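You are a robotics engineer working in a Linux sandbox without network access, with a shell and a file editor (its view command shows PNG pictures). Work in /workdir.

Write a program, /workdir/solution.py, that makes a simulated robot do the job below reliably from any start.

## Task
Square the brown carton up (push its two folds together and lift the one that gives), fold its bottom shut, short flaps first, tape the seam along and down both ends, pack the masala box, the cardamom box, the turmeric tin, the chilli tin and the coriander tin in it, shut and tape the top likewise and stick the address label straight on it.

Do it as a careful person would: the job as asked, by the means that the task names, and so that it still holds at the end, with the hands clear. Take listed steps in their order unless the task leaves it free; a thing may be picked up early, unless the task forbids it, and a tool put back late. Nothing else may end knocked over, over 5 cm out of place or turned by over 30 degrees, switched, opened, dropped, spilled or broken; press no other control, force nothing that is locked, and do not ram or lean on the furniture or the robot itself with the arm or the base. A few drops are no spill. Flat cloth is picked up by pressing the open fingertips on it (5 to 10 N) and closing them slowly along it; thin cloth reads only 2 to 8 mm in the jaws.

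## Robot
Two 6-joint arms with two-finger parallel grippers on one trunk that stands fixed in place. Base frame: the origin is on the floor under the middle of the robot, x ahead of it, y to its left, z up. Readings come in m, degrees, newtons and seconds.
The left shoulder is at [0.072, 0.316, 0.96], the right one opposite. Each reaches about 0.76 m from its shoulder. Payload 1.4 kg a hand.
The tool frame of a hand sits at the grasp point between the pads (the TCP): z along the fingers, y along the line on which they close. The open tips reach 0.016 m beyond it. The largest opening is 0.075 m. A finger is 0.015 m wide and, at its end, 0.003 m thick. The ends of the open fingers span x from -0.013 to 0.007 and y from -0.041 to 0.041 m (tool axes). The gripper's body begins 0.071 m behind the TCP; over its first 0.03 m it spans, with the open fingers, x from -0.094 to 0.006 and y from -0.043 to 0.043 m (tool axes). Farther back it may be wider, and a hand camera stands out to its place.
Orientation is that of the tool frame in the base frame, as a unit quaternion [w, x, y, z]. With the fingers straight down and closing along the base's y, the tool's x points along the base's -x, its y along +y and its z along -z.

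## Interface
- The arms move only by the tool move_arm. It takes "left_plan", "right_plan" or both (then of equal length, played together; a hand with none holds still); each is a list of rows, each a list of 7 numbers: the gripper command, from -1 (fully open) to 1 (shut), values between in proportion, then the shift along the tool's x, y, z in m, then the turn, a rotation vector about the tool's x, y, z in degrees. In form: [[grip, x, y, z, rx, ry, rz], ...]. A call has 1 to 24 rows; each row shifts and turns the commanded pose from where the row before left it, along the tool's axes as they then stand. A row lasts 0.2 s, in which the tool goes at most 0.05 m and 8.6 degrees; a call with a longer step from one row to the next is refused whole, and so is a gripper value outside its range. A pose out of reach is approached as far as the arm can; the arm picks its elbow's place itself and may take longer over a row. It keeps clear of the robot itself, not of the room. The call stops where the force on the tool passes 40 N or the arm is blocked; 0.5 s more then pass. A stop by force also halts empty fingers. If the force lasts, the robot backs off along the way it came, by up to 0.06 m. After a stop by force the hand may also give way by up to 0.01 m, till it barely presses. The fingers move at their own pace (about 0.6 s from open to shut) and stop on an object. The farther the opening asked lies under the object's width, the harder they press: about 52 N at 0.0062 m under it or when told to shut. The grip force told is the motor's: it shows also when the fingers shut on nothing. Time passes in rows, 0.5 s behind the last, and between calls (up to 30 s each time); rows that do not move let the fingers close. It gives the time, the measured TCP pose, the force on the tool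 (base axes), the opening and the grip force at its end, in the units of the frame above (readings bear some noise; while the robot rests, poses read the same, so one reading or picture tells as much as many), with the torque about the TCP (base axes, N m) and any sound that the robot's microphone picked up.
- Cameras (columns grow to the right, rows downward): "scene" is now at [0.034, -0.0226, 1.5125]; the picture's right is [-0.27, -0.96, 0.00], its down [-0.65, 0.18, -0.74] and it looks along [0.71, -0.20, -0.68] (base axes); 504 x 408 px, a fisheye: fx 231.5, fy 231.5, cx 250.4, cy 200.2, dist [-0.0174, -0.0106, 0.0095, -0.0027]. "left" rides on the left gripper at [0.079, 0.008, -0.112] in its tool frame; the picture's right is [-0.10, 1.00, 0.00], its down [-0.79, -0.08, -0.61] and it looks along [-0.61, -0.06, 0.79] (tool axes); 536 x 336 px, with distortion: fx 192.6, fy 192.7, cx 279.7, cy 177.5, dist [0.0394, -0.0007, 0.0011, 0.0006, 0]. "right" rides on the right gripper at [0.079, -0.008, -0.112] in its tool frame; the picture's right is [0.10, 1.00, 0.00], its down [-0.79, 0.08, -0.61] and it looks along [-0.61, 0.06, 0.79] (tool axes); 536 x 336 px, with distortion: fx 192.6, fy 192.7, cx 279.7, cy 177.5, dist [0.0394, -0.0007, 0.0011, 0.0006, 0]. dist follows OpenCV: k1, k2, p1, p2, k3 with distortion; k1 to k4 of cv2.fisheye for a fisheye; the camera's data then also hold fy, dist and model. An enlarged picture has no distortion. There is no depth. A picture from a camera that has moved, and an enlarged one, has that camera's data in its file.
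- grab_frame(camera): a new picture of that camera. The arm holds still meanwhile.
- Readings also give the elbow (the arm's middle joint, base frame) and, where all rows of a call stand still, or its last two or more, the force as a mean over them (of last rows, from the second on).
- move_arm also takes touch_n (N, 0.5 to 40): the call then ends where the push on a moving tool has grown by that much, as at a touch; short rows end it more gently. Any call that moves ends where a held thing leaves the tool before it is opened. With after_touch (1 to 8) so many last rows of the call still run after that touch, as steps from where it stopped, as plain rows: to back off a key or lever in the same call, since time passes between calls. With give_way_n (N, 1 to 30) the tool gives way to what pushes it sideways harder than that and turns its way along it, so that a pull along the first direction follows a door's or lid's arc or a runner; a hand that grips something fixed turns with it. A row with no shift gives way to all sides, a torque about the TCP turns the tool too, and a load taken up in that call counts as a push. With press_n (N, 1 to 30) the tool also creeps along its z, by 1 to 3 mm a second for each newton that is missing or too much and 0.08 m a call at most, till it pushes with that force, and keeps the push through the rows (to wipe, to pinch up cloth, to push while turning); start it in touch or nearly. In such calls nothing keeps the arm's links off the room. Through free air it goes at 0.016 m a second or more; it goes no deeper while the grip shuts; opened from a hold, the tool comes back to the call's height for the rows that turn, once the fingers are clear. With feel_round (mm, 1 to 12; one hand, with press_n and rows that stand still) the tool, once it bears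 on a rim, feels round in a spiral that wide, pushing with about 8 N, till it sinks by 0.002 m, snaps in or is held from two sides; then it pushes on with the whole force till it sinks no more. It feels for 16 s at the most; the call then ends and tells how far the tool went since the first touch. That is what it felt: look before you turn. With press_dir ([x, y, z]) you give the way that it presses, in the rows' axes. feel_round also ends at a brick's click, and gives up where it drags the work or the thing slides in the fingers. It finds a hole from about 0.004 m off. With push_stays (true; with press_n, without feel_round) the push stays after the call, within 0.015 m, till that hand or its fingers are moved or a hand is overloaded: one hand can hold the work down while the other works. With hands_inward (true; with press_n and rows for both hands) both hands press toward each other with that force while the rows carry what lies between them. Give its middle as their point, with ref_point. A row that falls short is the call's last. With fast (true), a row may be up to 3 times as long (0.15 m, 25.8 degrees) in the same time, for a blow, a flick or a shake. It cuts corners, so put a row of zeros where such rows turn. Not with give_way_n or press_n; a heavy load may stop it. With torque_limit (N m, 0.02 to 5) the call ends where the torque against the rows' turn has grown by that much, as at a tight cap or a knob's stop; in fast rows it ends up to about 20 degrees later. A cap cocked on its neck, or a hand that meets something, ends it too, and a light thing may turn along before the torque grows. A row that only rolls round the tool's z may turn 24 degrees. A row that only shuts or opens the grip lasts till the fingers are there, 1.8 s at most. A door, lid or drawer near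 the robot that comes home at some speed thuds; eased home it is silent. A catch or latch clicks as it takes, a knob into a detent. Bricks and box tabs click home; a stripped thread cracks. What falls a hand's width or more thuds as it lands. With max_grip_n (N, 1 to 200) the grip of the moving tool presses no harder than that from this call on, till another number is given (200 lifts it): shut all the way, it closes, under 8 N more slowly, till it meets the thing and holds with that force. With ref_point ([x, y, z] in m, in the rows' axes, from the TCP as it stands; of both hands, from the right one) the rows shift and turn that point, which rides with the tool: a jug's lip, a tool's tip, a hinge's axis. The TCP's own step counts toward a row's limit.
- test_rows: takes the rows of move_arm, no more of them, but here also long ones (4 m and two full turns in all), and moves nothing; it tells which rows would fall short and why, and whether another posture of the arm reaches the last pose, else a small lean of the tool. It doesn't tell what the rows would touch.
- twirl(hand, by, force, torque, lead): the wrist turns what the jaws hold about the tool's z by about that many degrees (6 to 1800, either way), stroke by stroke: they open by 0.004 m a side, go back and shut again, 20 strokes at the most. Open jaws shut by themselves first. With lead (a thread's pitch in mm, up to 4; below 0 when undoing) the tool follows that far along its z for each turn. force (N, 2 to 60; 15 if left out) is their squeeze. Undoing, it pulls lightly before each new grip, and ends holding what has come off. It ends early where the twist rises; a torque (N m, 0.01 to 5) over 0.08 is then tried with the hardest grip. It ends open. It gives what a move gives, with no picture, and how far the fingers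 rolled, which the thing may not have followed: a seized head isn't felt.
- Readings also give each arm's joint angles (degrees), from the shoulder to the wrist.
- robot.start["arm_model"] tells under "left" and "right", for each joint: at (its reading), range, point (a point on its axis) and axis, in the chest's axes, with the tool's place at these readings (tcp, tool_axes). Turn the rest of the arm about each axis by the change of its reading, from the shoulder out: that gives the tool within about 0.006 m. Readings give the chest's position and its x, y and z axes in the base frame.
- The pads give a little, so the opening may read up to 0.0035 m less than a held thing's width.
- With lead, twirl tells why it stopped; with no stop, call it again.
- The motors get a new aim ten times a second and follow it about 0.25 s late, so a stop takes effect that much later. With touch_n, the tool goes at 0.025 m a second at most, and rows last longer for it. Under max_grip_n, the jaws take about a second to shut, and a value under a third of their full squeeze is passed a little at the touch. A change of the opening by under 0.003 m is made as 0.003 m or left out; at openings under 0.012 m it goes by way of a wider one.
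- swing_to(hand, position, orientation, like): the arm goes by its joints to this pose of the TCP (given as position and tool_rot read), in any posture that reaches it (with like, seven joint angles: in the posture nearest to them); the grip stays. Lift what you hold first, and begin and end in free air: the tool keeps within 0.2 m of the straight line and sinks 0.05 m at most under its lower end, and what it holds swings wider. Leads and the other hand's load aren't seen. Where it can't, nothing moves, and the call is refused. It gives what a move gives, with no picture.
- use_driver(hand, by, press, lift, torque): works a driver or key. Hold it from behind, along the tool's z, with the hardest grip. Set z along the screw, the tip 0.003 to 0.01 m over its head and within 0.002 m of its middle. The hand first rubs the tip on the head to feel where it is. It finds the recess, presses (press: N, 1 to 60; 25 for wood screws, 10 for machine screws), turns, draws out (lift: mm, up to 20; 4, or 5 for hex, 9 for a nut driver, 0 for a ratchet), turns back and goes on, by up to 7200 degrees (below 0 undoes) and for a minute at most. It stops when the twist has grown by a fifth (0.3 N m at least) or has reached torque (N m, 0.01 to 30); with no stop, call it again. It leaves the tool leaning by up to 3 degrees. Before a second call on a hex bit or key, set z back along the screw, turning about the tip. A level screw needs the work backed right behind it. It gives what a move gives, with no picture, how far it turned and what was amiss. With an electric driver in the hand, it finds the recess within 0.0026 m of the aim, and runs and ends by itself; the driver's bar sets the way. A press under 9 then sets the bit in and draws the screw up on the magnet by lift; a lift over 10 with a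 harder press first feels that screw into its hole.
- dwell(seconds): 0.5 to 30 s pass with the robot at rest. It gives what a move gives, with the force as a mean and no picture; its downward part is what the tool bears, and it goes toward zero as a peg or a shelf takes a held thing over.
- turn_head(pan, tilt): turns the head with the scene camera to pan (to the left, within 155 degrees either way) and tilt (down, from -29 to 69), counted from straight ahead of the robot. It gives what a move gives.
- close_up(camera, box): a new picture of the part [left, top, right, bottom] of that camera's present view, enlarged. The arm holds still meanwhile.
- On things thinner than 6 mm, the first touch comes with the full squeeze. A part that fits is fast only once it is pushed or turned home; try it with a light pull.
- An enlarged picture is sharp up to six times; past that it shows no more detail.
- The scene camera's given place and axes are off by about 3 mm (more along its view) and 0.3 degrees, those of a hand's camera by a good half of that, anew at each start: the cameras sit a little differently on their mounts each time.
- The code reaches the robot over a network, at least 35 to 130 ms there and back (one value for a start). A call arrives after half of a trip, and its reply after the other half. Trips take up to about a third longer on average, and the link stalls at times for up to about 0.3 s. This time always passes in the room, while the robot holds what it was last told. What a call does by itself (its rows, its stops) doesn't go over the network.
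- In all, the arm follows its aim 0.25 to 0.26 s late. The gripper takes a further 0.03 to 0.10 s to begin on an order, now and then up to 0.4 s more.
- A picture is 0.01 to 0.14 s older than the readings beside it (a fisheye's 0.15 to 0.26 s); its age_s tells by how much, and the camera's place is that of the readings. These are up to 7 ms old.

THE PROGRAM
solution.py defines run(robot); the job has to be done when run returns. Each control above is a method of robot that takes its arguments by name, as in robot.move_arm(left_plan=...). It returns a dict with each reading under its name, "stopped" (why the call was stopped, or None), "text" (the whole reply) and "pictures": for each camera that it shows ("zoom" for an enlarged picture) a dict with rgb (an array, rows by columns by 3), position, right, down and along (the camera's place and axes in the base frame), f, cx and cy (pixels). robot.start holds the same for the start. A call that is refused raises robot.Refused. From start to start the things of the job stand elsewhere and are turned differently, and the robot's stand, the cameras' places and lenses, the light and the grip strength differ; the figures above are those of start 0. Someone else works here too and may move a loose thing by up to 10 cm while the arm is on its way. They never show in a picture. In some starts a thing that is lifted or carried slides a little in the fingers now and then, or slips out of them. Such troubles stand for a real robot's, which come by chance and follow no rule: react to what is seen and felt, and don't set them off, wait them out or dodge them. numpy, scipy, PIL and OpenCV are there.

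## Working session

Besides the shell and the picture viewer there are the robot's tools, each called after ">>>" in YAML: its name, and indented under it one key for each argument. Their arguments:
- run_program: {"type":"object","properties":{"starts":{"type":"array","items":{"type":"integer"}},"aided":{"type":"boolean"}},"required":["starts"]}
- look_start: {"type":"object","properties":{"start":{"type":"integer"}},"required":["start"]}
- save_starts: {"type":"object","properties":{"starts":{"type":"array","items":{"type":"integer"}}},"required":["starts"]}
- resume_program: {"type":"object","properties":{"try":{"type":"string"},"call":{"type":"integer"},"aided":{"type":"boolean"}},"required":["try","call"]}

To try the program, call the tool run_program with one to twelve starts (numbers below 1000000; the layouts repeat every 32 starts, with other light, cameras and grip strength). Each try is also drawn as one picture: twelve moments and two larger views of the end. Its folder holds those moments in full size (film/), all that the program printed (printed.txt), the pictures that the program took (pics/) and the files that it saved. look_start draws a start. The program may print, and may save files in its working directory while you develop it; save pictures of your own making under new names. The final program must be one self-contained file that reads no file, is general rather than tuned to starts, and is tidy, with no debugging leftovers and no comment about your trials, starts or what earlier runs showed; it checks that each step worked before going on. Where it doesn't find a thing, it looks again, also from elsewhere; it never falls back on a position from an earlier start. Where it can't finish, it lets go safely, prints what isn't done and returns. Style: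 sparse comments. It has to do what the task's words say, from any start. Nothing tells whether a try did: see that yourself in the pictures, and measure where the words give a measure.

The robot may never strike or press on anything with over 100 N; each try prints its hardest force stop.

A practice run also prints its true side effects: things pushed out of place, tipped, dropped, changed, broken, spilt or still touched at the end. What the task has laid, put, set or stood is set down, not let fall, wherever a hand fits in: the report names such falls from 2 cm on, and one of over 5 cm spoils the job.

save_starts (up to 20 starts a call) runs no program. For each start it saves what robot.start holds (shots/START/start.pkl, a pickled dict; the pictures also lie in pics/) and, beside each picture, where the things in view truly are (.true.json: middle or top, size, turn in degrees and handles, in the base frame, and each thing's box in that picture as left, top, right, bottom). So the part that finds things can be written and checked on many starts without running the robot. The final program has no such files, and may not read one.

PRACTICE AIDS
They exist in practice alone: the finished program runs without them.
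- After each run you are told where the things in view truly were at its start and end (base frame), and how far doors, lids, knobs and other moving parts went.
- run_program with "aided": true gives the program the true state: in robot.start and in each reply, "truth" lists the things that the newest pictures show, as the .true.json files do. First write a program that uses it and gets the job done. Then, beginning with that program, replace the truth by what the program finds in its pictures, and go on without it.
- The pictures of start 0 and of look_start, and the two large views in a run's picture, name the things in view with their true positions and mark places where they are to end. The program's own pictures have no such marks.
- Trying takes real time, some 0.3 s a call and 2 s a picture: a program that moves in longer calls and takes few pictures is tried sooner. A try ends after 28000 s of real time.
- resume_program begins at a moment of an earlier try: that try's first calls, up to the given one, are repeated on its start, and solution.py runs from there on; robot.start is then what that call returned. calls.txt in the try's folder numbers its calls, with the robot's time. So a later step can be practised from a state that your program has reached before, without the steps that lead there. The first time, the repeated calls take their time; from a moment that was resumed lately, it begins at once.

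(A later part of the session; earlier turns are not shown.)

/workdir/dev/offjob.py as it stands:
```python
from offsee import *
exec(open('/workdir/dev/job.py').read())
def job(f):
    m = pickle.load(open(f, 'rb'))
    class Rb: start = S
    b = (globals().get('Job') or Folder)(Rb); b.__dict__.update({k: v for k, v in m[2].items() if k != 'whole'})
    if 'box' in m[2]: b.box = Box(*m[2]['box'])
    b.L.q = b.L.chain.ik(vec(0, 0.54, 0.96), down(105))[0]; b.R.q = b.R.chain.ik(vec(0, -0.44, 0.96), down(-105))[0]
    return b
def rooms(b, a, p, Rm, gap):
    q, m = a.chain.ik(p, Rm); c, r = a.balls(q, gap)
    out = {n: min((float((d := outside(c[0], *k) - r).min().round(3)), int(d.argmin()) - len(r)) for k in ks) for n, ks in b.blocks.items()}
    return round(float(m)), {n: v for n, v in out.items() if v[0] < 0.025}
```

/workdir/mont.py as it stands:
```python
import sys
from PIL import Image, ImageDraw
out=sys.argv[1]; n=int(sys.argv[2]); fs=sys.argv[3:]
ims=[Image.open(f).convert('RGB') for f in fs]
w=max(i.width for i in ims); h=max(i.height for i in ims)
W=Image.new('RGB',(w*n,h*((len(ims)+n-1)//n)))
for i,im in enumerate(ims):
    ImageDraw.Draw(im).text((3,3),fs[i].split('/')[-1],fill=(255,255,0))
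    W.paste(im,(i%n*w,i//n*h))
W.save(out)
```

View /workdir/runs/148_start170/film.png

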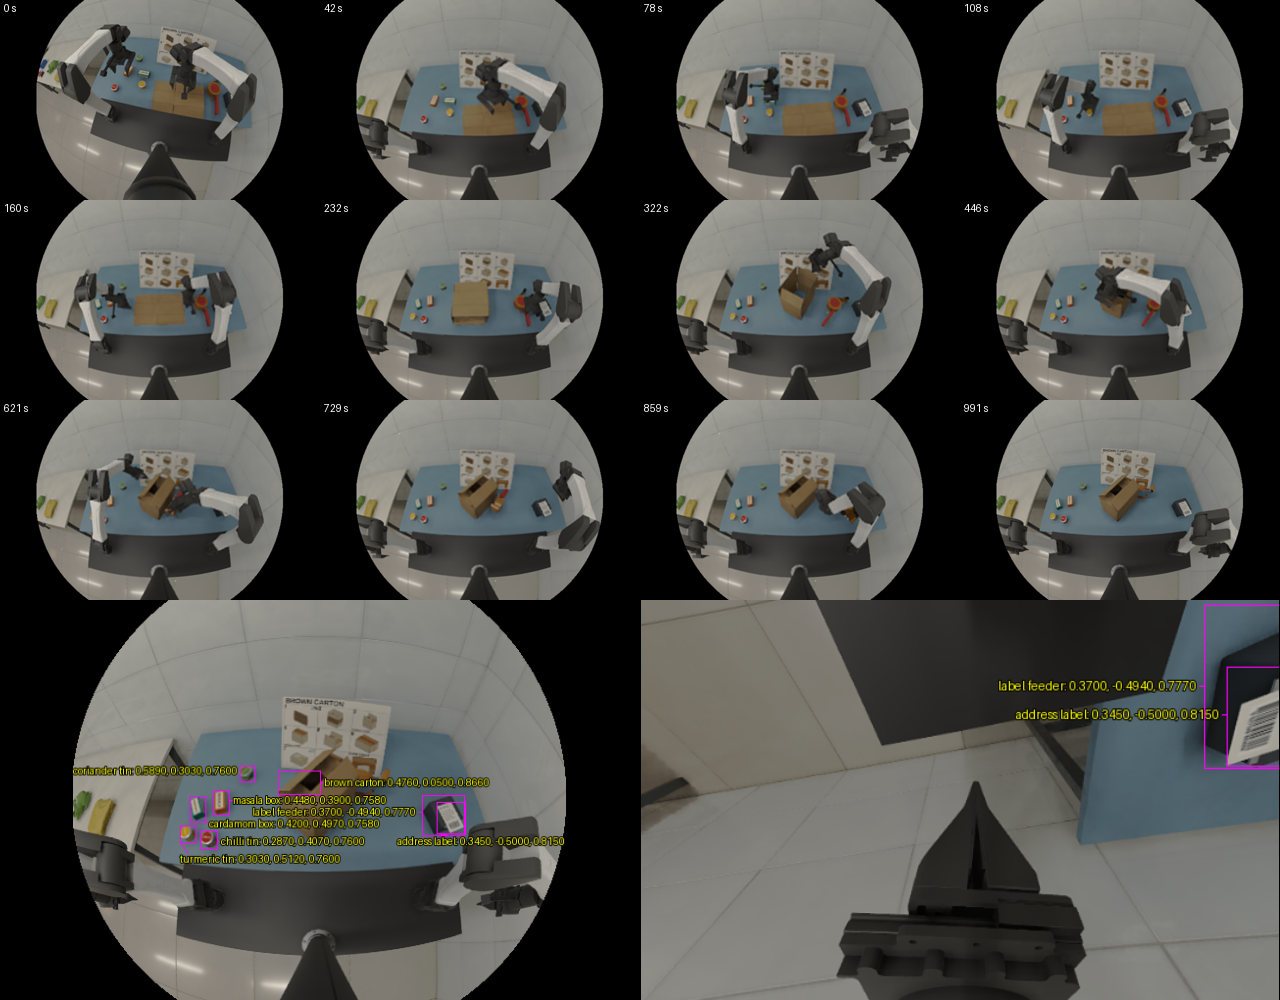

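```bash
cd /workdir/runs/148_start170; python3 /workdir/mont.py /tmp/m.png 3 p039_see_box.png p041_see_gun.png p043_see_gun.png p044_take_fallen_gun.png p060_see_box.png p062_see_gun.png; cd /workdir/dev; grep -n "def find_fallen_gun" -B2 -A50 see.py
```

```text
279-
280-
281:def find_fallen_gun(pic, guesses=None):
282-    """Pose of the gun however it lies or leans."""
283-    red, amber = gun_red(pic), pic.coloured(20, 46, 0.55)
284-    grey = (pic.sat < 0.18) & (pic.val > 0.15)
285-    scores = np.array([3.0 * red - 1.5, 1.8 * amber - 0.4 - red - 0.7 * pic.table, grey - 0.7 - red], np.float32) * pic.free
286-
287-    def painted(x):
288-        (p, G), kinds = gun_frame(x), np.zeros(red.shape, np.uint8)
289-        eye = (pic.o - p) @ G
290-        middle = [(STRIP, 2), (ROLL, 2), (HANDLE, 1)][::1 if eye[0] < -0.02 else -1]
291-        for part, kind in [(CHEEK, 3), (HUB - 0.052 * Z, 1), *middle, (HUB, 1)][::1 if eye[2] > 0.03 else -1]:
292-            pic.paint(kinds, p + part @ G.T, kind)
293-        return [(kinds == k).view(np.uint8) for k in (1, 2, 3)]
294-
295-    def worth(x):
296-        return sum(cv2.mean(s, m)[0] * cv2.countNonZero(m) for s, m in zip(scores, painted(x))) * (1 - abs(x[5]))
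297-
298-    tilts = [(0, r) for r in range(-135, 181, 45)] + [(a, r) for a in (-25, 30, 60) for r in (-90, 0, 90, 180)]
299-    guesses = guesses or [(*(p - gun_frame((0, 0, a, *t))[1] @ (part.mean(0) - 0.029 * Z))[:2], a, *t, 0) for mask, part in ((amber, ROLL), (red, HANDLE))
300-                          for area, p in pic.blobs(mask & (pic.free > 0), TABLE + 0.05)[:3] if area > 0.001 for a in range(0, 360, 15) for t in tilts]
301-    if guesses:
302-        pose = summit(worth, guesses, (0.012, 0.012, 8, 8, 12, 0.01), 5, 16)
303-        fits = [cv2.mean(s, m & (pic.free > 0))[0] for s, m in zip(scores, painted(pose))]
304-        if abs(pose[3:5]).max() > 9 or fits[0] < 0.8: print('fallen', pose.round(3), np.round(fits, 2))  #D
305-        if fits[0] > 0.35 and fits[1] > 0.2:
306-            return pose
307-
308-
309-def gun_red(pic):
310-    return pic.coloured(-16, 14, 0.45) & (pic.free > 0)
311-
312-
313-def find_grip(pic, p, R, grip):
314-    """The hand's new grip on the gun, whose handle has slid or tipped between the pads."""
315-    score = np.where(gun_red(pic), 1, -1.0 * (pic.val > 0.16))
316-
317-    def slid(x):
318-        return grip[0] + (x[0], 0, x[1]), rot(Y, x[2]) @ grip[1]
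319-
320-    def shape(x):
321-        at, Q = slid(x)
322-        return [p + (part - at) @ Q @ R.T for part in GUN_RED]
323-
324-    x = pic.fit(score, shape, [(d, 0, a) for d in np.arange(-0.1, 0.03, 0.02) for a in range(-40, 41, 10)], (0.006, 0.003, 3), 4, 3)
325-    print('grip', (1000 * x[:2]).round(), x[2].round(1))  #D
326-    return slid(x)
327-
328-
329-def find_label(pic, where):
330-    """Pose of the label on its feeder; the yaw points from its free end into the feeder."""
331-    white = (pic.val > 0.5) & (pic.sat < 0.2)
```

View /tmp/m.png

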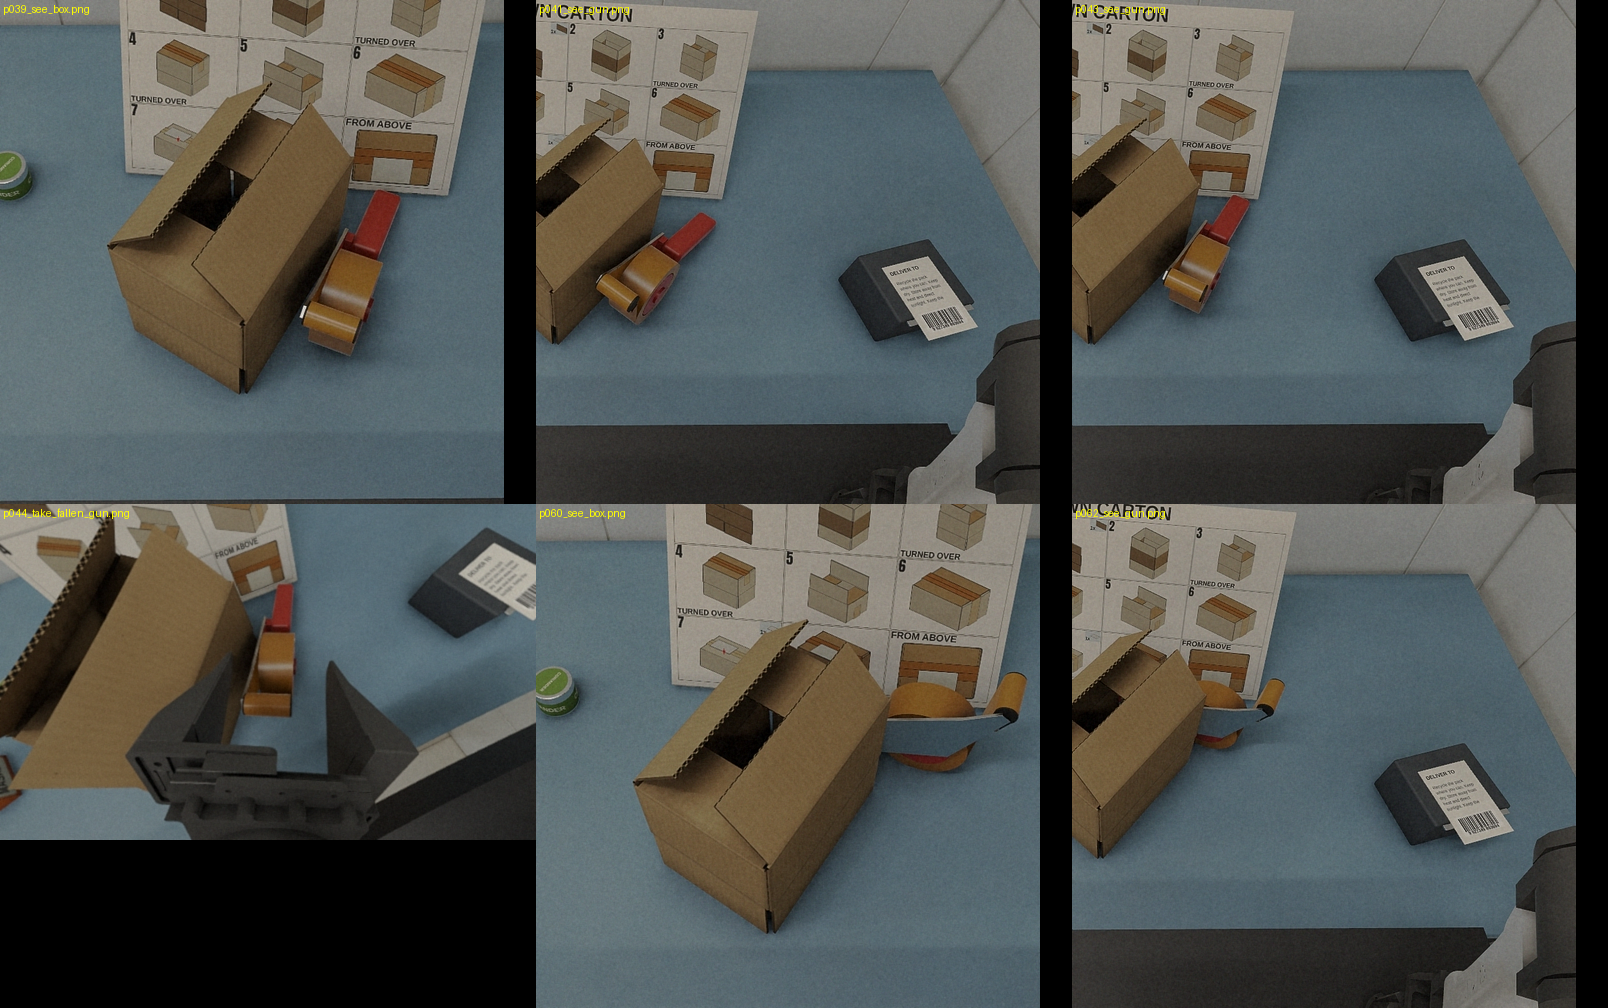

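```bash
cd /workdir; for r in 137 140 148; do for d in runs/${r}_start*; do echo -n "$(basename $d) "; grep -B1 "== spread_flaps" $d/log.txt | head -1 | tr -s ' ' | cut -c1-100 | tr '\n' ' '; grep -B1 "== pack" $d/log.txt | head -1 | tr -s ' ' | cut -c1-60; echo; done; done | grep -v '^$'; cat dev/dbg.py | head -150
```

```text
137_start121 seen box 432,24 151,0,-43,-32,-43,-38 err 0,-5 0.3 90 seen box 431,8 149,0,-44,-30,-43,-38 err 2,-6 1.0 90
137_start122 seen box 431,21 150,0,-45,-30,-48,-40 err 4,-4 1.1 90 seen box 457,15 149,0,-45,-30,-49,-40 err 2,-3 0.4 90
137_start123 seen box 430,31 152,0,-46,-24,-58,-39 err 3,-5 0.4 90 seen box 447,-1 152,0,-44,-30,-46,-40 err 2,-3 1.1 90
137_start125 seen box 436,20 150,0,-40,-34,-40,-38 err 2,-2 0.2 90 seen box 456,15 150,0,-40,-39,-38,-38 err 2,0 0.6 90
137_start126 
137_start127 seen box 431,20 150,0,-40,-32,-46,-42 err 3,-3 0.5 90 seen box 440,0 148,0,-39,-34,-47,-42 err 2,-3 0.4 90
137_start128 seen box 424,20 153,0,-38,-38,-38,-38 err 0,0 -0.0 90 seen box 434,12 155,0,-39,-36,-38,-38 err 1,0 0.7 90
137_start129 seen box 431,27 152,0,-45,-32,-38,-38 err 4,-1 0.3 90 seen box 439,20 150,0,-45,-33,-38,-38 err 4,-1 0.1 90
137_start130 
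137_start131 seen box 434,28 153,0,-40,-32,-43,-40 err 1,-4 0.6 90 seen box 448,17 150,0,-40,-34,-38,-43 err 1,0 0.0 90
137_start132 seen box 436,31 153,0,-42,-37,-40,-38 err 1,-4 0.1 90 seen box 441,11 149,0,-43,-33,-40,-38 err 1,-3 0.1 90
137_start133 seen box 428,28 152,0,-43,-36,-46,-43 err 2,-1 0.4 90 seen box 444,14 151,0,-45,-32,-50,-40 err 1,-3 0.6 90
140_start134 seen box 437,17 152,0,-41,-36,-38,-38 err 3,-4 1.0 90 seen box 448,-2 148,0,-40,-37,-38,-38 err 2,-2 0.2 90
140_start135 seen box 435,20 150,0,-44,-32,-42,-43 err 4,-2 0.2 90 seen box 444,1 149,0,-43,-32,-42,-43 err 4,-2 0.8 90
140_start136 seen box 431,24 150,0,-40,-33,-47,-42 err 2,-3 0.2 90 
140_start137 seen box 438,31 150,0,-37,-37,-48,-43 err 3,-2 0.8 90 seen box 454,24 151,0,-38,-37,-43,-43 err 3,-2 0.4 90
140_start139 seen box 431,22 151,0,-42,-37,-38,-43 err 3,-3 0.8 90 seen box 433,14 150,0,-42,-33,-43,-40 err 2,-5 0.8 90
140_start140 seen box 435,34 151,0,-38,-33,-42,-43 err 0,-1 0.1 90 seen box 434,20 149,0,-38,-32,-47,-40 err -1,-2 0.5 90
140_start141 seen box 432,24 150,0,-38,-33,-38,-43 err 2,-2 0.7 90 
140_start149 seen box 428,13 153,0,-42,-32,-49,-39 err 2,-3 0.5 90 seen box 434,-3 150,0,-42,-33,-48,-39 err 3,-3 0.9 90
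140_start152 seen box 432,19 153,0,-41,-34,-44,-38 err 2,-2 0.9 90 seen box 451,16 153,0,-42,-29,-47,-38 err 3,-2 1.0 90
140_start158 seen box 428,20 156,0,-42,-32,-46,-39 err 1,-3 0.6 90 seen box 438,5 153,0,-41,-32,-46,-39 err 2,-3 1.1 90
140_start162 seen box 435,21 156,0,-42,-39,-40,-43 err 4,-1 0.9 90 seen box 455,33 160,0,-41,-36,-39,-43 err 4,-1 0.8 90
140_start220 seen box 323,63 158,0,-23,-34,-40,-38 err 0,-1 0.9 90 seen box 331,57 157,0,-26,-33,-40,-38 err 1,-2 0.8 90
148_start142 seen box 306,103 145,0,-27,-43,-53,-43 err -7,-8 2.9 94 
148_start143 seen box 428,28 151,0,-39,-34,-39,-38 err 0,-3 1.1 90 seen box 434,10 147,0,-39,-36,-38,-38 err 1,-2 0.8 90
148_start144 seen box 427,26 154,0,-44,-37,-40,-43 err 3,-1 0.6 90 seen box 445,30 156,0,-43,-32,-44,-40 err 1,-3 0.6 90
148_start145 seen box 432,21 150,0,-42,-34,-42,-39 err 1,-4 0.7 90 seen box 438,4 144,0,-42,-38,-36,-42 err 2,-1 0.5 90
148_start146 seen box 425,23 153,0,-43,-30,-40,-38 err 2,-2 1.0 90 seen box 428,16 152,0,-43,-30,-40,-38 err 2,-2 0.8 90
148_start147 seen box 425,21 151,0,-42,-37,-43,-38 err 1,-1 1.0 90 seen box 439,21 150,0,-43,-36,-43,-38 err 1,0 0.2 90
148_start148 seen box 441,30 151,0,-38,-33,-38,-43 err 1,-2 0.6 90 seen box 443,10 146,0,-38,-33,-37,-43 err 1,-2 0.7 90
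148_start150 seen box 430,22 150,0,-42,-34,-39,-38 err 2,-2 0.5 90 seen box 434,8 146,0,-42,-33,-39,-38 err 2,-2 0.5 90
148_start151 seen box 430,22 151,0,-42,-37,-43,-43 err 4,-2 1.2 90 seen box 435,18 153,0,-42,-36,-44,-42 err 2,-2 0.3 90
148_start153 seen box 432,26 152,0,-44,-34,-46,-43 err 2,-2 0.3 90 seen box 434,15 152,0,-44,-36,-44,-43 err 2,-2 0.6 90
148_start170 
148_start173 seen box 439,30 153,0,-41,-33,-48,-40 err 2,-3 0.8 90 seen box 457,22 152,0,-42,-30,-47,-40 err 1,-3 0.3 90

# ---- development helpers ----
from PIL import Image
import pickle, time, glob, sys
np.set_printoptions(precision=4, suppress=True, linewidth=200)
NPIC = [0]
def shot(b, v, reply=None):
    NPIC[0] += 1
    f = sys._getframe(2); names = []
    while f and len(names) < 1:
        if f.f_code.co_name not in ('search', 'find', '<lambda>', 'look', 'glance'): names.append(f.f_code.co_name)
        f = f.f_back
    name = 'p%03d_%s' % (NPIC[0], names[0])
    Image.fromarray(v.rgb).save(name + '.png')
    if reply and reply.get('truth'): b.last['truth'] = reply['truth']
    d = {k: getattr(v, k) for k in ('o', 'R', 'K', 'fisheye', 'dist', 'blue')}
    d.update(truth=reply and reply.get('truth'), q=(b.L.q, b.R.q), gap=(b.L.gap, b.R.gap), free=np.packbits(v.free > 0))
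    pickle.dump(d, open(name + '.pkl', 'wb'))
PEEK = (); ZEROS = None; MARK = '/workdir/runs/*/mark_*.pkl'
def st(b, tag, *arms):
    if tag in PEEK: b.look((arms or (b.R,))[0].p - 0.05 * Z, 85)
    for a in arms or (b.L, b.R):
        print('  ', tag, a.name[0], 't%.0f' % b.last['t'], mm(a.p), 'e', mm(a.p - a.cp), 'F', mm(a.force / 1000), 'gap %.1f' % (1000 * a.gap))
def tr(b, *keys):
    out = []
    for t in b.last.get('truth') or []:
        n = t['name'].replace('brown carton ', '')
        if 'now' in t and 'now' in keys and not (abs(t['now']) < 2.5 or 'wall' in n and abs(t['now'] - 90) < 3.5): out.append('%s=%.0f' % (''.join(w[0] for w in n.split()), t['now']))
        elif t['name'] in keys: out.append('%s %s/%.0f/%s' % (n, mm(t.get('centre', t.get('top'))), t.get('yaw'), t.get('tilt')))
    if out: print('   T:', ' '.join(sorted(out)))
def thing(b, name):
    for t in b.last.get('truth') or []:
        if t['name'] == name: return t
def err(b, name, pose):
    t = thing(b, name if name not in ('flat', 'tube', 'box') else 'brown carton'); more = ''
    if not t: return print('seen', name, np.round(pose, 3)) if 'gun' not in name else None
    c, yaw = np.array(t['centre']), t['yaw']
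    if name in ('flat', 'tube'):
        yaw += 90; c = c - 0.075 * yawed(yaw) @ Y
        w = thing(b, 'brown carton left wall') or thing(b, 'brown carton right wall'); more = w and w['now']
    if name == 'address label': yaw += 90
    if name == 'box':
        d = min((s * 0.0765 * yawed(yaw - pose[3]) @ Y for s in (1, -1)), key=lambda d: np.linalg.norm((c + d)[:2] - pose[:2])); c = c + d; more = t['tilt']
    e = (1000 * (pose[:2] - c[:2])).round()
    if name not in ('box', 'tube', 'flat'):
        if np.abs(e).max() < 5.5 and ('tin' in name or abs(wrap(pose[2] - yaw, 180)) < 6): return
    print('seen', name, mm(pose[:2]), mm(pose[2:] / 1000), 'err', mm(e / 1000), round(wrap(pose[2] - yaw, 180), 1), more)
def truebox(b):
    t = thing(b, 'brown carton')
    if not t: return b.box
    c = np.array(t['centre']); k = min((t['yaw'], t['yaw'] + 180), key=lambda a: abs(wrap(a - b.box.yaw)))
    n = yawed(k - 90) @ X
    c = min((c + s * 0.0765 * n for s in (1, -1)), key=lambda p: np.linalg.norm((p - b.box.c)[:2]))
    return Box(*c[:2], k, b.box.c[2])
def gunerr(b):
    g = thing(b, 'red tape gun')
    if not g: return ''
    c, h = np.array(g['centre']), np.array(g['handles'][0])
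    ec, eh = c - b.on_gun(vec(0, 0, 0.029)), h - b.on_gun(vec(-0.0927, -0.0178, 0.029))
    e = ec + 1.5 * (ec - eh)
    return 'err ' + mm(b.box.local(b.box.c + e)) + ' true ' + mm(truebox(b).local(b.on_gun(ROLLER) + e))
def gunseen(b):
    t = thing(b, 'red tape gun'); p, G = gun_frame(b.gun)
    if t:
        e = (p + G @ (0, 0, 0.029) - t['centre'], p + G @ (-0.0927, -0.0178, 0.029) - t['handles'][0])
        if np.abs(e).max() > 0.006 or len(b.gun) > 3: print('seen gun', b.gun.round(3), 'err', mm(e[0]), mm(e[1]), 'tilt', t.get('tilt'), round(np.degrees(np.arccos(G[2, 2]))))
def mm(v): return ','.join('%d' % round(1000 * x) for x in v)
def intrue(b, name, s, w):
    t = thing(b, name)
    if t: print('   inside', name, mm(truebox(b).local(np.array(t['centre'])) - (s, w, -0.077)), round(wrap(t['yaw'] - b.box.yaw, 180)), t.get('tilt'))
_take = Body.take
_KNOWN = ('stopped', 'text', 'truth', 'pictures', 'chest', 'head pan', '_position', '_tool_rot', '_contact_force', '_mean force', '_wrist_torque', '_finger_gap', '_gripper_force', '_joint angles', '_elbow', 'joints allow', 'stops so far')
def _logtake(self, r):
    for k in r:
        if k != 't' and not any(s in k for s in _KNOWN) and not (k == 'heard' and set(r[k].split(', ')) == {'rip'}): print('   [t=%s] %s: %s' % (r.get('t'), k, r[k]))
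    if r.get('stopped'): print('   [t=%s] STOP %s' % (r.get('t'), r['stopped'].split(';')[0].split('(the read')[0]))
    return _take(self, r)
Body.take = _logtake
_route = Body.route
def _logroute(self, arm, goal, gap, **k):
    self.lack = 0, 0
    way = _route(self, arm, goal, gap, **k)
    if self.lack[0] > 0.007: print('   LACK route', arm.name, mm(self.lack[:1]), sys._getframe(2).f_code.co_name)
    Q = np.vstack([np.linspace(a, b, 2 + int(np.abs(b - a).max() / 0.07)) for a, b in zip(way, way[1:])])
    r = self.room(arm, Q, gap)
    if r.min() < min(r[0], r[-1], 0.015) - 0.006 or r[-1] < -0.004: print('   TIGHT route', arm.name, r[[0, r.argmin(), -1]].round(3), sys._getframe(2).f_code.co_name)
    return way
Body.route = _logroute
class Counted:
    def __init__(self, robot): self.__dict__.update(real=robot, n=0)
    def __getattr__(self, k):
        v = getattr(self.real, k)
        if k in ('start', 'Refused'): return v
        def call(*a, **kw):
            self.n += 1
            return v(*a, **kw)
        return call
def _key(b): return np.r_[b.last['t'] * 0.002, b.last['left_position'], b.last['right_position']]
def mark(b, name):
    b.go(b.R)
    d = {k: v for k, v in b.__dict__.items() if k not in ('robot', 'L', 'R', 'last', 'whole', 'box', 'picture')}
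    d['whole'] = {k: getattr(b.whole, k) for k in ('o', 'R', 'K', 'fisheye', 'dist', 'blue', 'rgb')}
    if getattr(b, 'box', None): d['box'] = (*b.box.c[:2], b.box.yaw, b.box.c[2])
    arms = [{k: getattr(x, k) for k in ('cp', 'cR', 'sent', 'trim', 'twist', 'grip', 'load', 'zeros')} for x in (b.L, b.R)]
    pickle.dump((_key(b), name, d, arms, b.robot.n), open('mark_%03d_%s.pkl' % (b.robot.n, name), 'wb'))
    print('== %s @%d t=%.0f cpu=%.0f' % (name, b.robot.n, b.last['t'], time.process_time()))
def resume(b):
    b.robot = Counted(b.robot)
    if b.last['t'] < 0.5: return None
    best = min(((np.abs(m[0] - _key(b)).sum(), i, m) for i, m in enumerate(pickle.load(open(f, 'rb')) for f in sorted(glob.glob(MARK))[::-1][:500])), key=lambda k: (round(k[0], 3), k[1]))
    _, name, d, arms, b.robot.n = best[2]
    w = Picture.__new__(Picture); w.__dict__.update(d['whole']); d['whole'] = w
    if 'box' in d: d['box'] = Box(*d['box'])
    d['blocks']['trunk'] = b.blocks['trunk']
    if 'box' in d and d['box'].c[2] < 0.87: d['box'].c[2] = RIM
    d['goods'] = {n: np.r_[p, 0][:4] for n, p in d['goods'].items()}
    b.__dict__.update(d); b.note_card(*b.card)
    for x, s in zip((b.L, b.R), arms):
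        x.__dict__.update(s)
        if 'zeros' in s: x.rezero(x.zeros); x.read(b.last)
        elif ZEROS: x.rezero(np.radians(ZEROS[x.name])); x.read(b.last); x.cp, x.cR = x.sent = x.truly(*x.sent)
    if '*' not in MARK: b.L.resync(); b.R.resync()
    print('resumed after', name, round(best[0], 4))
    if name in ('crease_flaps', 'shut_short'):
        b.see_box(b.box.c[2], tuple(b.flaps)); b.true_tube(tuple(b.flaps))
    return name
import builtins
LOG = open('log.txt', 'w')
def print(*a, **k):
    builtins.print(*a, file=LOG, flush=True)
def stages(b, names, last=None):
    done = resume(b)
    for name in names[names.index(done) + 1 if done else 0:]:
        try: getattr(b, name.rstrip('0123456789'))()
        except (Failed, Upset) as e:
            builtins.print('FAILED', name, e); print('FAILED', name, e); b.look(vec(0.42, 0, 0.8), 110); tr(b, 'now', 'brown carton'); return
        mark(b, name)
        if name == last: return
```

```bash
cd /workdir/dev; sed -n 1,135p see.py; cat t28.py; ls /workdir/runs/*/p*take_fallen_gun.pkl | wc -l
```

```text
LENGTH, WIDTH, HEIGHT, FLAP = 0.22, 0.15, 0.101, 0.076
BLUE = vec(86, 103, 117)
PACKET, TIN = vec(0.085, 0.048, 0.036), vec(0.054, 0.054, 0.041)
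GOODS = {'masala box': (PACKET, 13, 29, 0.47), 'cardamom box': (PACKET, 155, 192, 0.37), 'turmeric tin': (TIN, 39, 56, 0.56),
         'chilli tin': (TIN, -14, 12, 0.48), 'coriander tin': (TIN, 66, 125, 0.3)}
LABEL = vec(0.114, 0.076, 0.0)
LABEL_Z = TABLE + 0.075
CORNERS = np.array([[i, j, k] for i in (-0.5, 0.5) for j in (-0.5, 0.5) for k in (-0.5, 0.5)])
RING = np.array([[np.cos(a) / 2, np.sin(a) / 2, k] for a in np.linspace(0, 2 * np.pi, 20, endpoint=False) for k in (-0.5, 0.5)])


def placed(parts, pose, z=TABLE):
    """Point sets of a thing's convex parts, taken from its own frame to the pose x, y, yaw."""
    return [p @ yawed(pose[2]).T + (pose[0], pose[1], z) for p in parts]


def summit(worth, guesses, steps, rounds=5, keep=1):
    """Climbs from the best few guesses, in steps that are halved each round."""
    moves = np.diag(steps)[np.array(steps) > 0]
    moves = [*moves, *(0.7 * (a + s * b) for i, a in enumerate(moves[:4]) for b in moves[:i] for s in (-1, 1))]

    def climb(best, x, size):
        for _ in range(12):
            before = best
            for d in (s * size * m for m in moves for s in (-1, 1)):
                if (g := worth(x + d)) > best:
                    best, x = g, x + d
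            if best == before:
                break
        return best, x

    found = [(worth(g), g) for g in np.array(guesses, float)]
    for k in range(rounds):
        found = [climb(*f, 0.5 ** k) for f in sorted(found, key=lambda f: -f[0])[:max(keep // 4 ** k, 1)]]
    return found[0][1]


class Picture(View):
    """A view whose colours are balanced on the table's blue."""

    def __init__(self, pic, blue=None, mount=np.zeros(6), like=None):
        super().__init__(pic)
        self.o, self.R = self.o + mount[:3], Rot.from_rotvec(mount[3:]).as_matrix() @ self.R
        self.blue = self.table_colour(like) if blue is None else blue
        rgb = (cv2.GaussianBlur(self.rgb, (0, 0), 0.7) * (BLUE / self.blue)).astype(np.float32)
        self.hue, self.sat, self.val = cv2.split(cv2.cvtColor(rgb / 255, cv2.COLOR_RGB2HSV))
        r, g, b = cv2.split(np.log(rgb + 4))
        self.warm = r - b
        tint = np.log(BLUE + 4)
        off = np.hypot(r - b - tint[0] + tint[2], 1.5 * (g - b - tint[1] + tint[2]))
        self.table = (np.clip(1.9 - off / 0.11, 0, 1) * (self.val > 0.14)).astype(np.float32)
        self.free = np.ones(self.val.shape, np.float32)

    def cover(self, centres, radii):
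        """Leaves out of all fits what these balls hide."""
        for c, r in zip(centres, radii):
            if (c - self.o) @ self.R[:, 2] > 0.02:
                rim = self.project(c + 2 * r * (RING[::2] * (1, 1, 0)) @ tool(c - self.o, self.R[:, 1]).T)
                cv2.fillConvexPoly(self.free, np.clip(rim, -5000, 5000).astype(np.int32), 0)

    def ignore(self, other, mask):
        """Leaves out of all fits what the mask marks in another picture from the same place."""
        h, w = self.free.shape
        uv = other.project(self.o + self.rays(np.stack(np.meshgrid(np.arange(0, w, 3), np.arange(0, h, 3)), -1) + 1))
        self.free *= 1 - cv2.resize(cv2.remap(mask.astype(np.float32), uv.astype(np.float32), None, cv2.INTER_LINEAR), (w, h))
        return self

    def table_colour(self, like):
        h, w = self.rgb.shape[:2]
        u = self.project([(x, y, TABLE) for x in np.arange(0.33, 0.86, 0.01) for y in np.arange(-0.58, 0.62, 0.01)
                          if (vec(x, y, TABLE) - self.o) @ self.R[:, 2] > 0.05]).astype(int)
        u = u[(u >= 0).all(1) & (u < (w, h)).all(1)]
        seen = cv2.blur(self.rgb, (3, 3))[u[:, 1], u[:, 0]] + 1.0
        seen = seen[seen[:, 1] > 0.7 * np.median(seen[:, 1])]
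        cold = seen[:, 2] / seen[:, 0]
        blue = np.median(seen[cold > 0.9 * np.percentile(cold, 80)], 0)
        return blue if like is None or np.ptp(np.log(blue / like)) < 0.15 else like

    def coloured(self, low, high, sat):
        return ((self.hue - low) % 360 < high - low) & (self.sat > sat) & (self.val > 0.13)

    def smoothed(self, mask, how, size):
        """The mask, opened or closed by a disc of that size on the table."""
        disc = cv2.getStructuringElement(cv2.MORPH_ELLIPSE, (int(size * self.K[0, 0] / (self.o[2] - TABLE)) | 1,) * 2)
        return cv2.morphologyEx(mask.astype(np.uint8), how, disc) > 0

    def card(self):
        """Speaks for cardboard (1) or for bare table (-1) at each pixel."""
        return (np.clip(self.warm / 0.12 - 1, 0, 1) * self.coloured(18, 65, 0.1) - self.table).astype(np.float32)

    def paint(self, image, part, value):
        cv2.fillConvexPoly(image, cv2.convexHull(np.clip(self.project(part) * 16, -1e5, 1e5).astype(np.int32)), value, shift=4)

    def mask(self, parts):
        mask = np.zeros(self.rgb.shape[:2], np.uint8)
        for part in parts:
            self.paint(mask, part, 1)
        return mask

    def total(self, score, parts):
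        mask = self.mask(parts)
        return cv2.mean(score, mask)[0] * cv2.countNonZero(mask)

    def share(self, score, parts):
        return cv2.mean(score.astype(np.float32), self.mask(parts) & (self.free > 0))[0]

    def fit(self, score, shape, *search):
        """The parameters whose outline takes in the most score."""
        score = score.astype(np.float32) * self.free
        return summit(lambda x: self.total(score, shape(x)), *search)

    def blobs(self, mask, z, join=5):
        """Area in square metres and place of each patch of the mask, if it lies level at height z; the largest first."""
        grown = cv2.dilate(mask.astype(np.uint8), np.ones((join, join), np.uint8))
        count, index = cv2.connectedComponents(grown)
        found = []
        for k in np.flatnonzero(np.bincount(index[mask], minlength=count) > 12):
            uv = np.argwhere((index == k) & mask)[:, ::-1]
            p = self.on_plane(uv.mean(0), z)
            if self.rays(uv.mean(0))[2] < 0:
                d = p - self.o
                found.append((len(uv) * (d @ self.R[:, 2]) ** 3 / self.K[0, 0] ** 2 / -d[2], p))
        return sorted(found, key=lambda k: -k[0])


PLATE = (0.156, -0.0745, 0.412, -0.409, 0.89)


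def find_mount(pic):
    """The head camera's error in place and turn, from the edges of the robot's own base plate."""
    front, back, left, right, z = PLATE
    marks = [((x, y, z), d) for x, d in ((front, X), (back, -X)) for y in np.linspace(-0.39, 0.39, 36) if x > 0 or abs(y) > 0.12]
    marks += [((x, y, z), d) for y, d in ((left, Y), (right, -Y)) for x in np.linspace(-0.066, 0.148, 28)]
from offjob import *
from PIL import Image
def load(f):
    d = pickle.load(open(f + '.pkl', 'rb')); K = d['K']
    p = Picture(dict(rgb=np.array(Image.open(f + '.png')), position=d['o'], right=d['R'][:, 0], down=d['R'][:, 1], along=d['R'][:, 2], f=K[0, 0], fy=K[1, 1], cx=K[0, 2], cy=K[1, 2], dist=d['dist'], model='fisheye' if d['fisheye'] else 'pin'), d['blue'])
    p.free = np.unpackbits(d['free'])[:p.free.size].reshape(p.free.shape).astype(np.float32); p.truth = d['truth']
    return p
if __name__ == '__main__':
  ims = []
  for f in sorted(glob.glob('/workdir/runs/068*/p*_see_box.png')):
    whole = load(f.rsplit('/', 1)[0] + '/p001_stages'); pic = load(f[:-4])
    x, low, high = find_table(whole)[3]
    m = whole.mask([CORNERS * (0.12, high - low, 0.3) + (x + 0.06, (low + high) / 2, TABLE + 0.15)]) & (whole.card() > 0.1)
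    m[whole.on_plane(np.stack(np.meshgrid(np.arange(504), np.arange(408)), -1), TABLE)[..., 0] < x] = 0
    pic.ignore(whole, cv2.dilate(m, np.ones((3, 3), np.uint8)))
    t0 = time.time(); pose = find_box(pic, vec(*BENCH), UPSIDE_RIM, (0, 0, 0, 0)); print(f, pose, time.time() - t0)
    im = (pic.rgb * (0.5 + 0.5 * pic.free[..., None])).astype(np.uint8)
    if pose is not None: draw(im, pic, box_shape(pose, UPSIDE_RIM))
    ims.append(im)
  Image.fromarray(np.hstack(ims)).save('/tmp/a.png')
11
```

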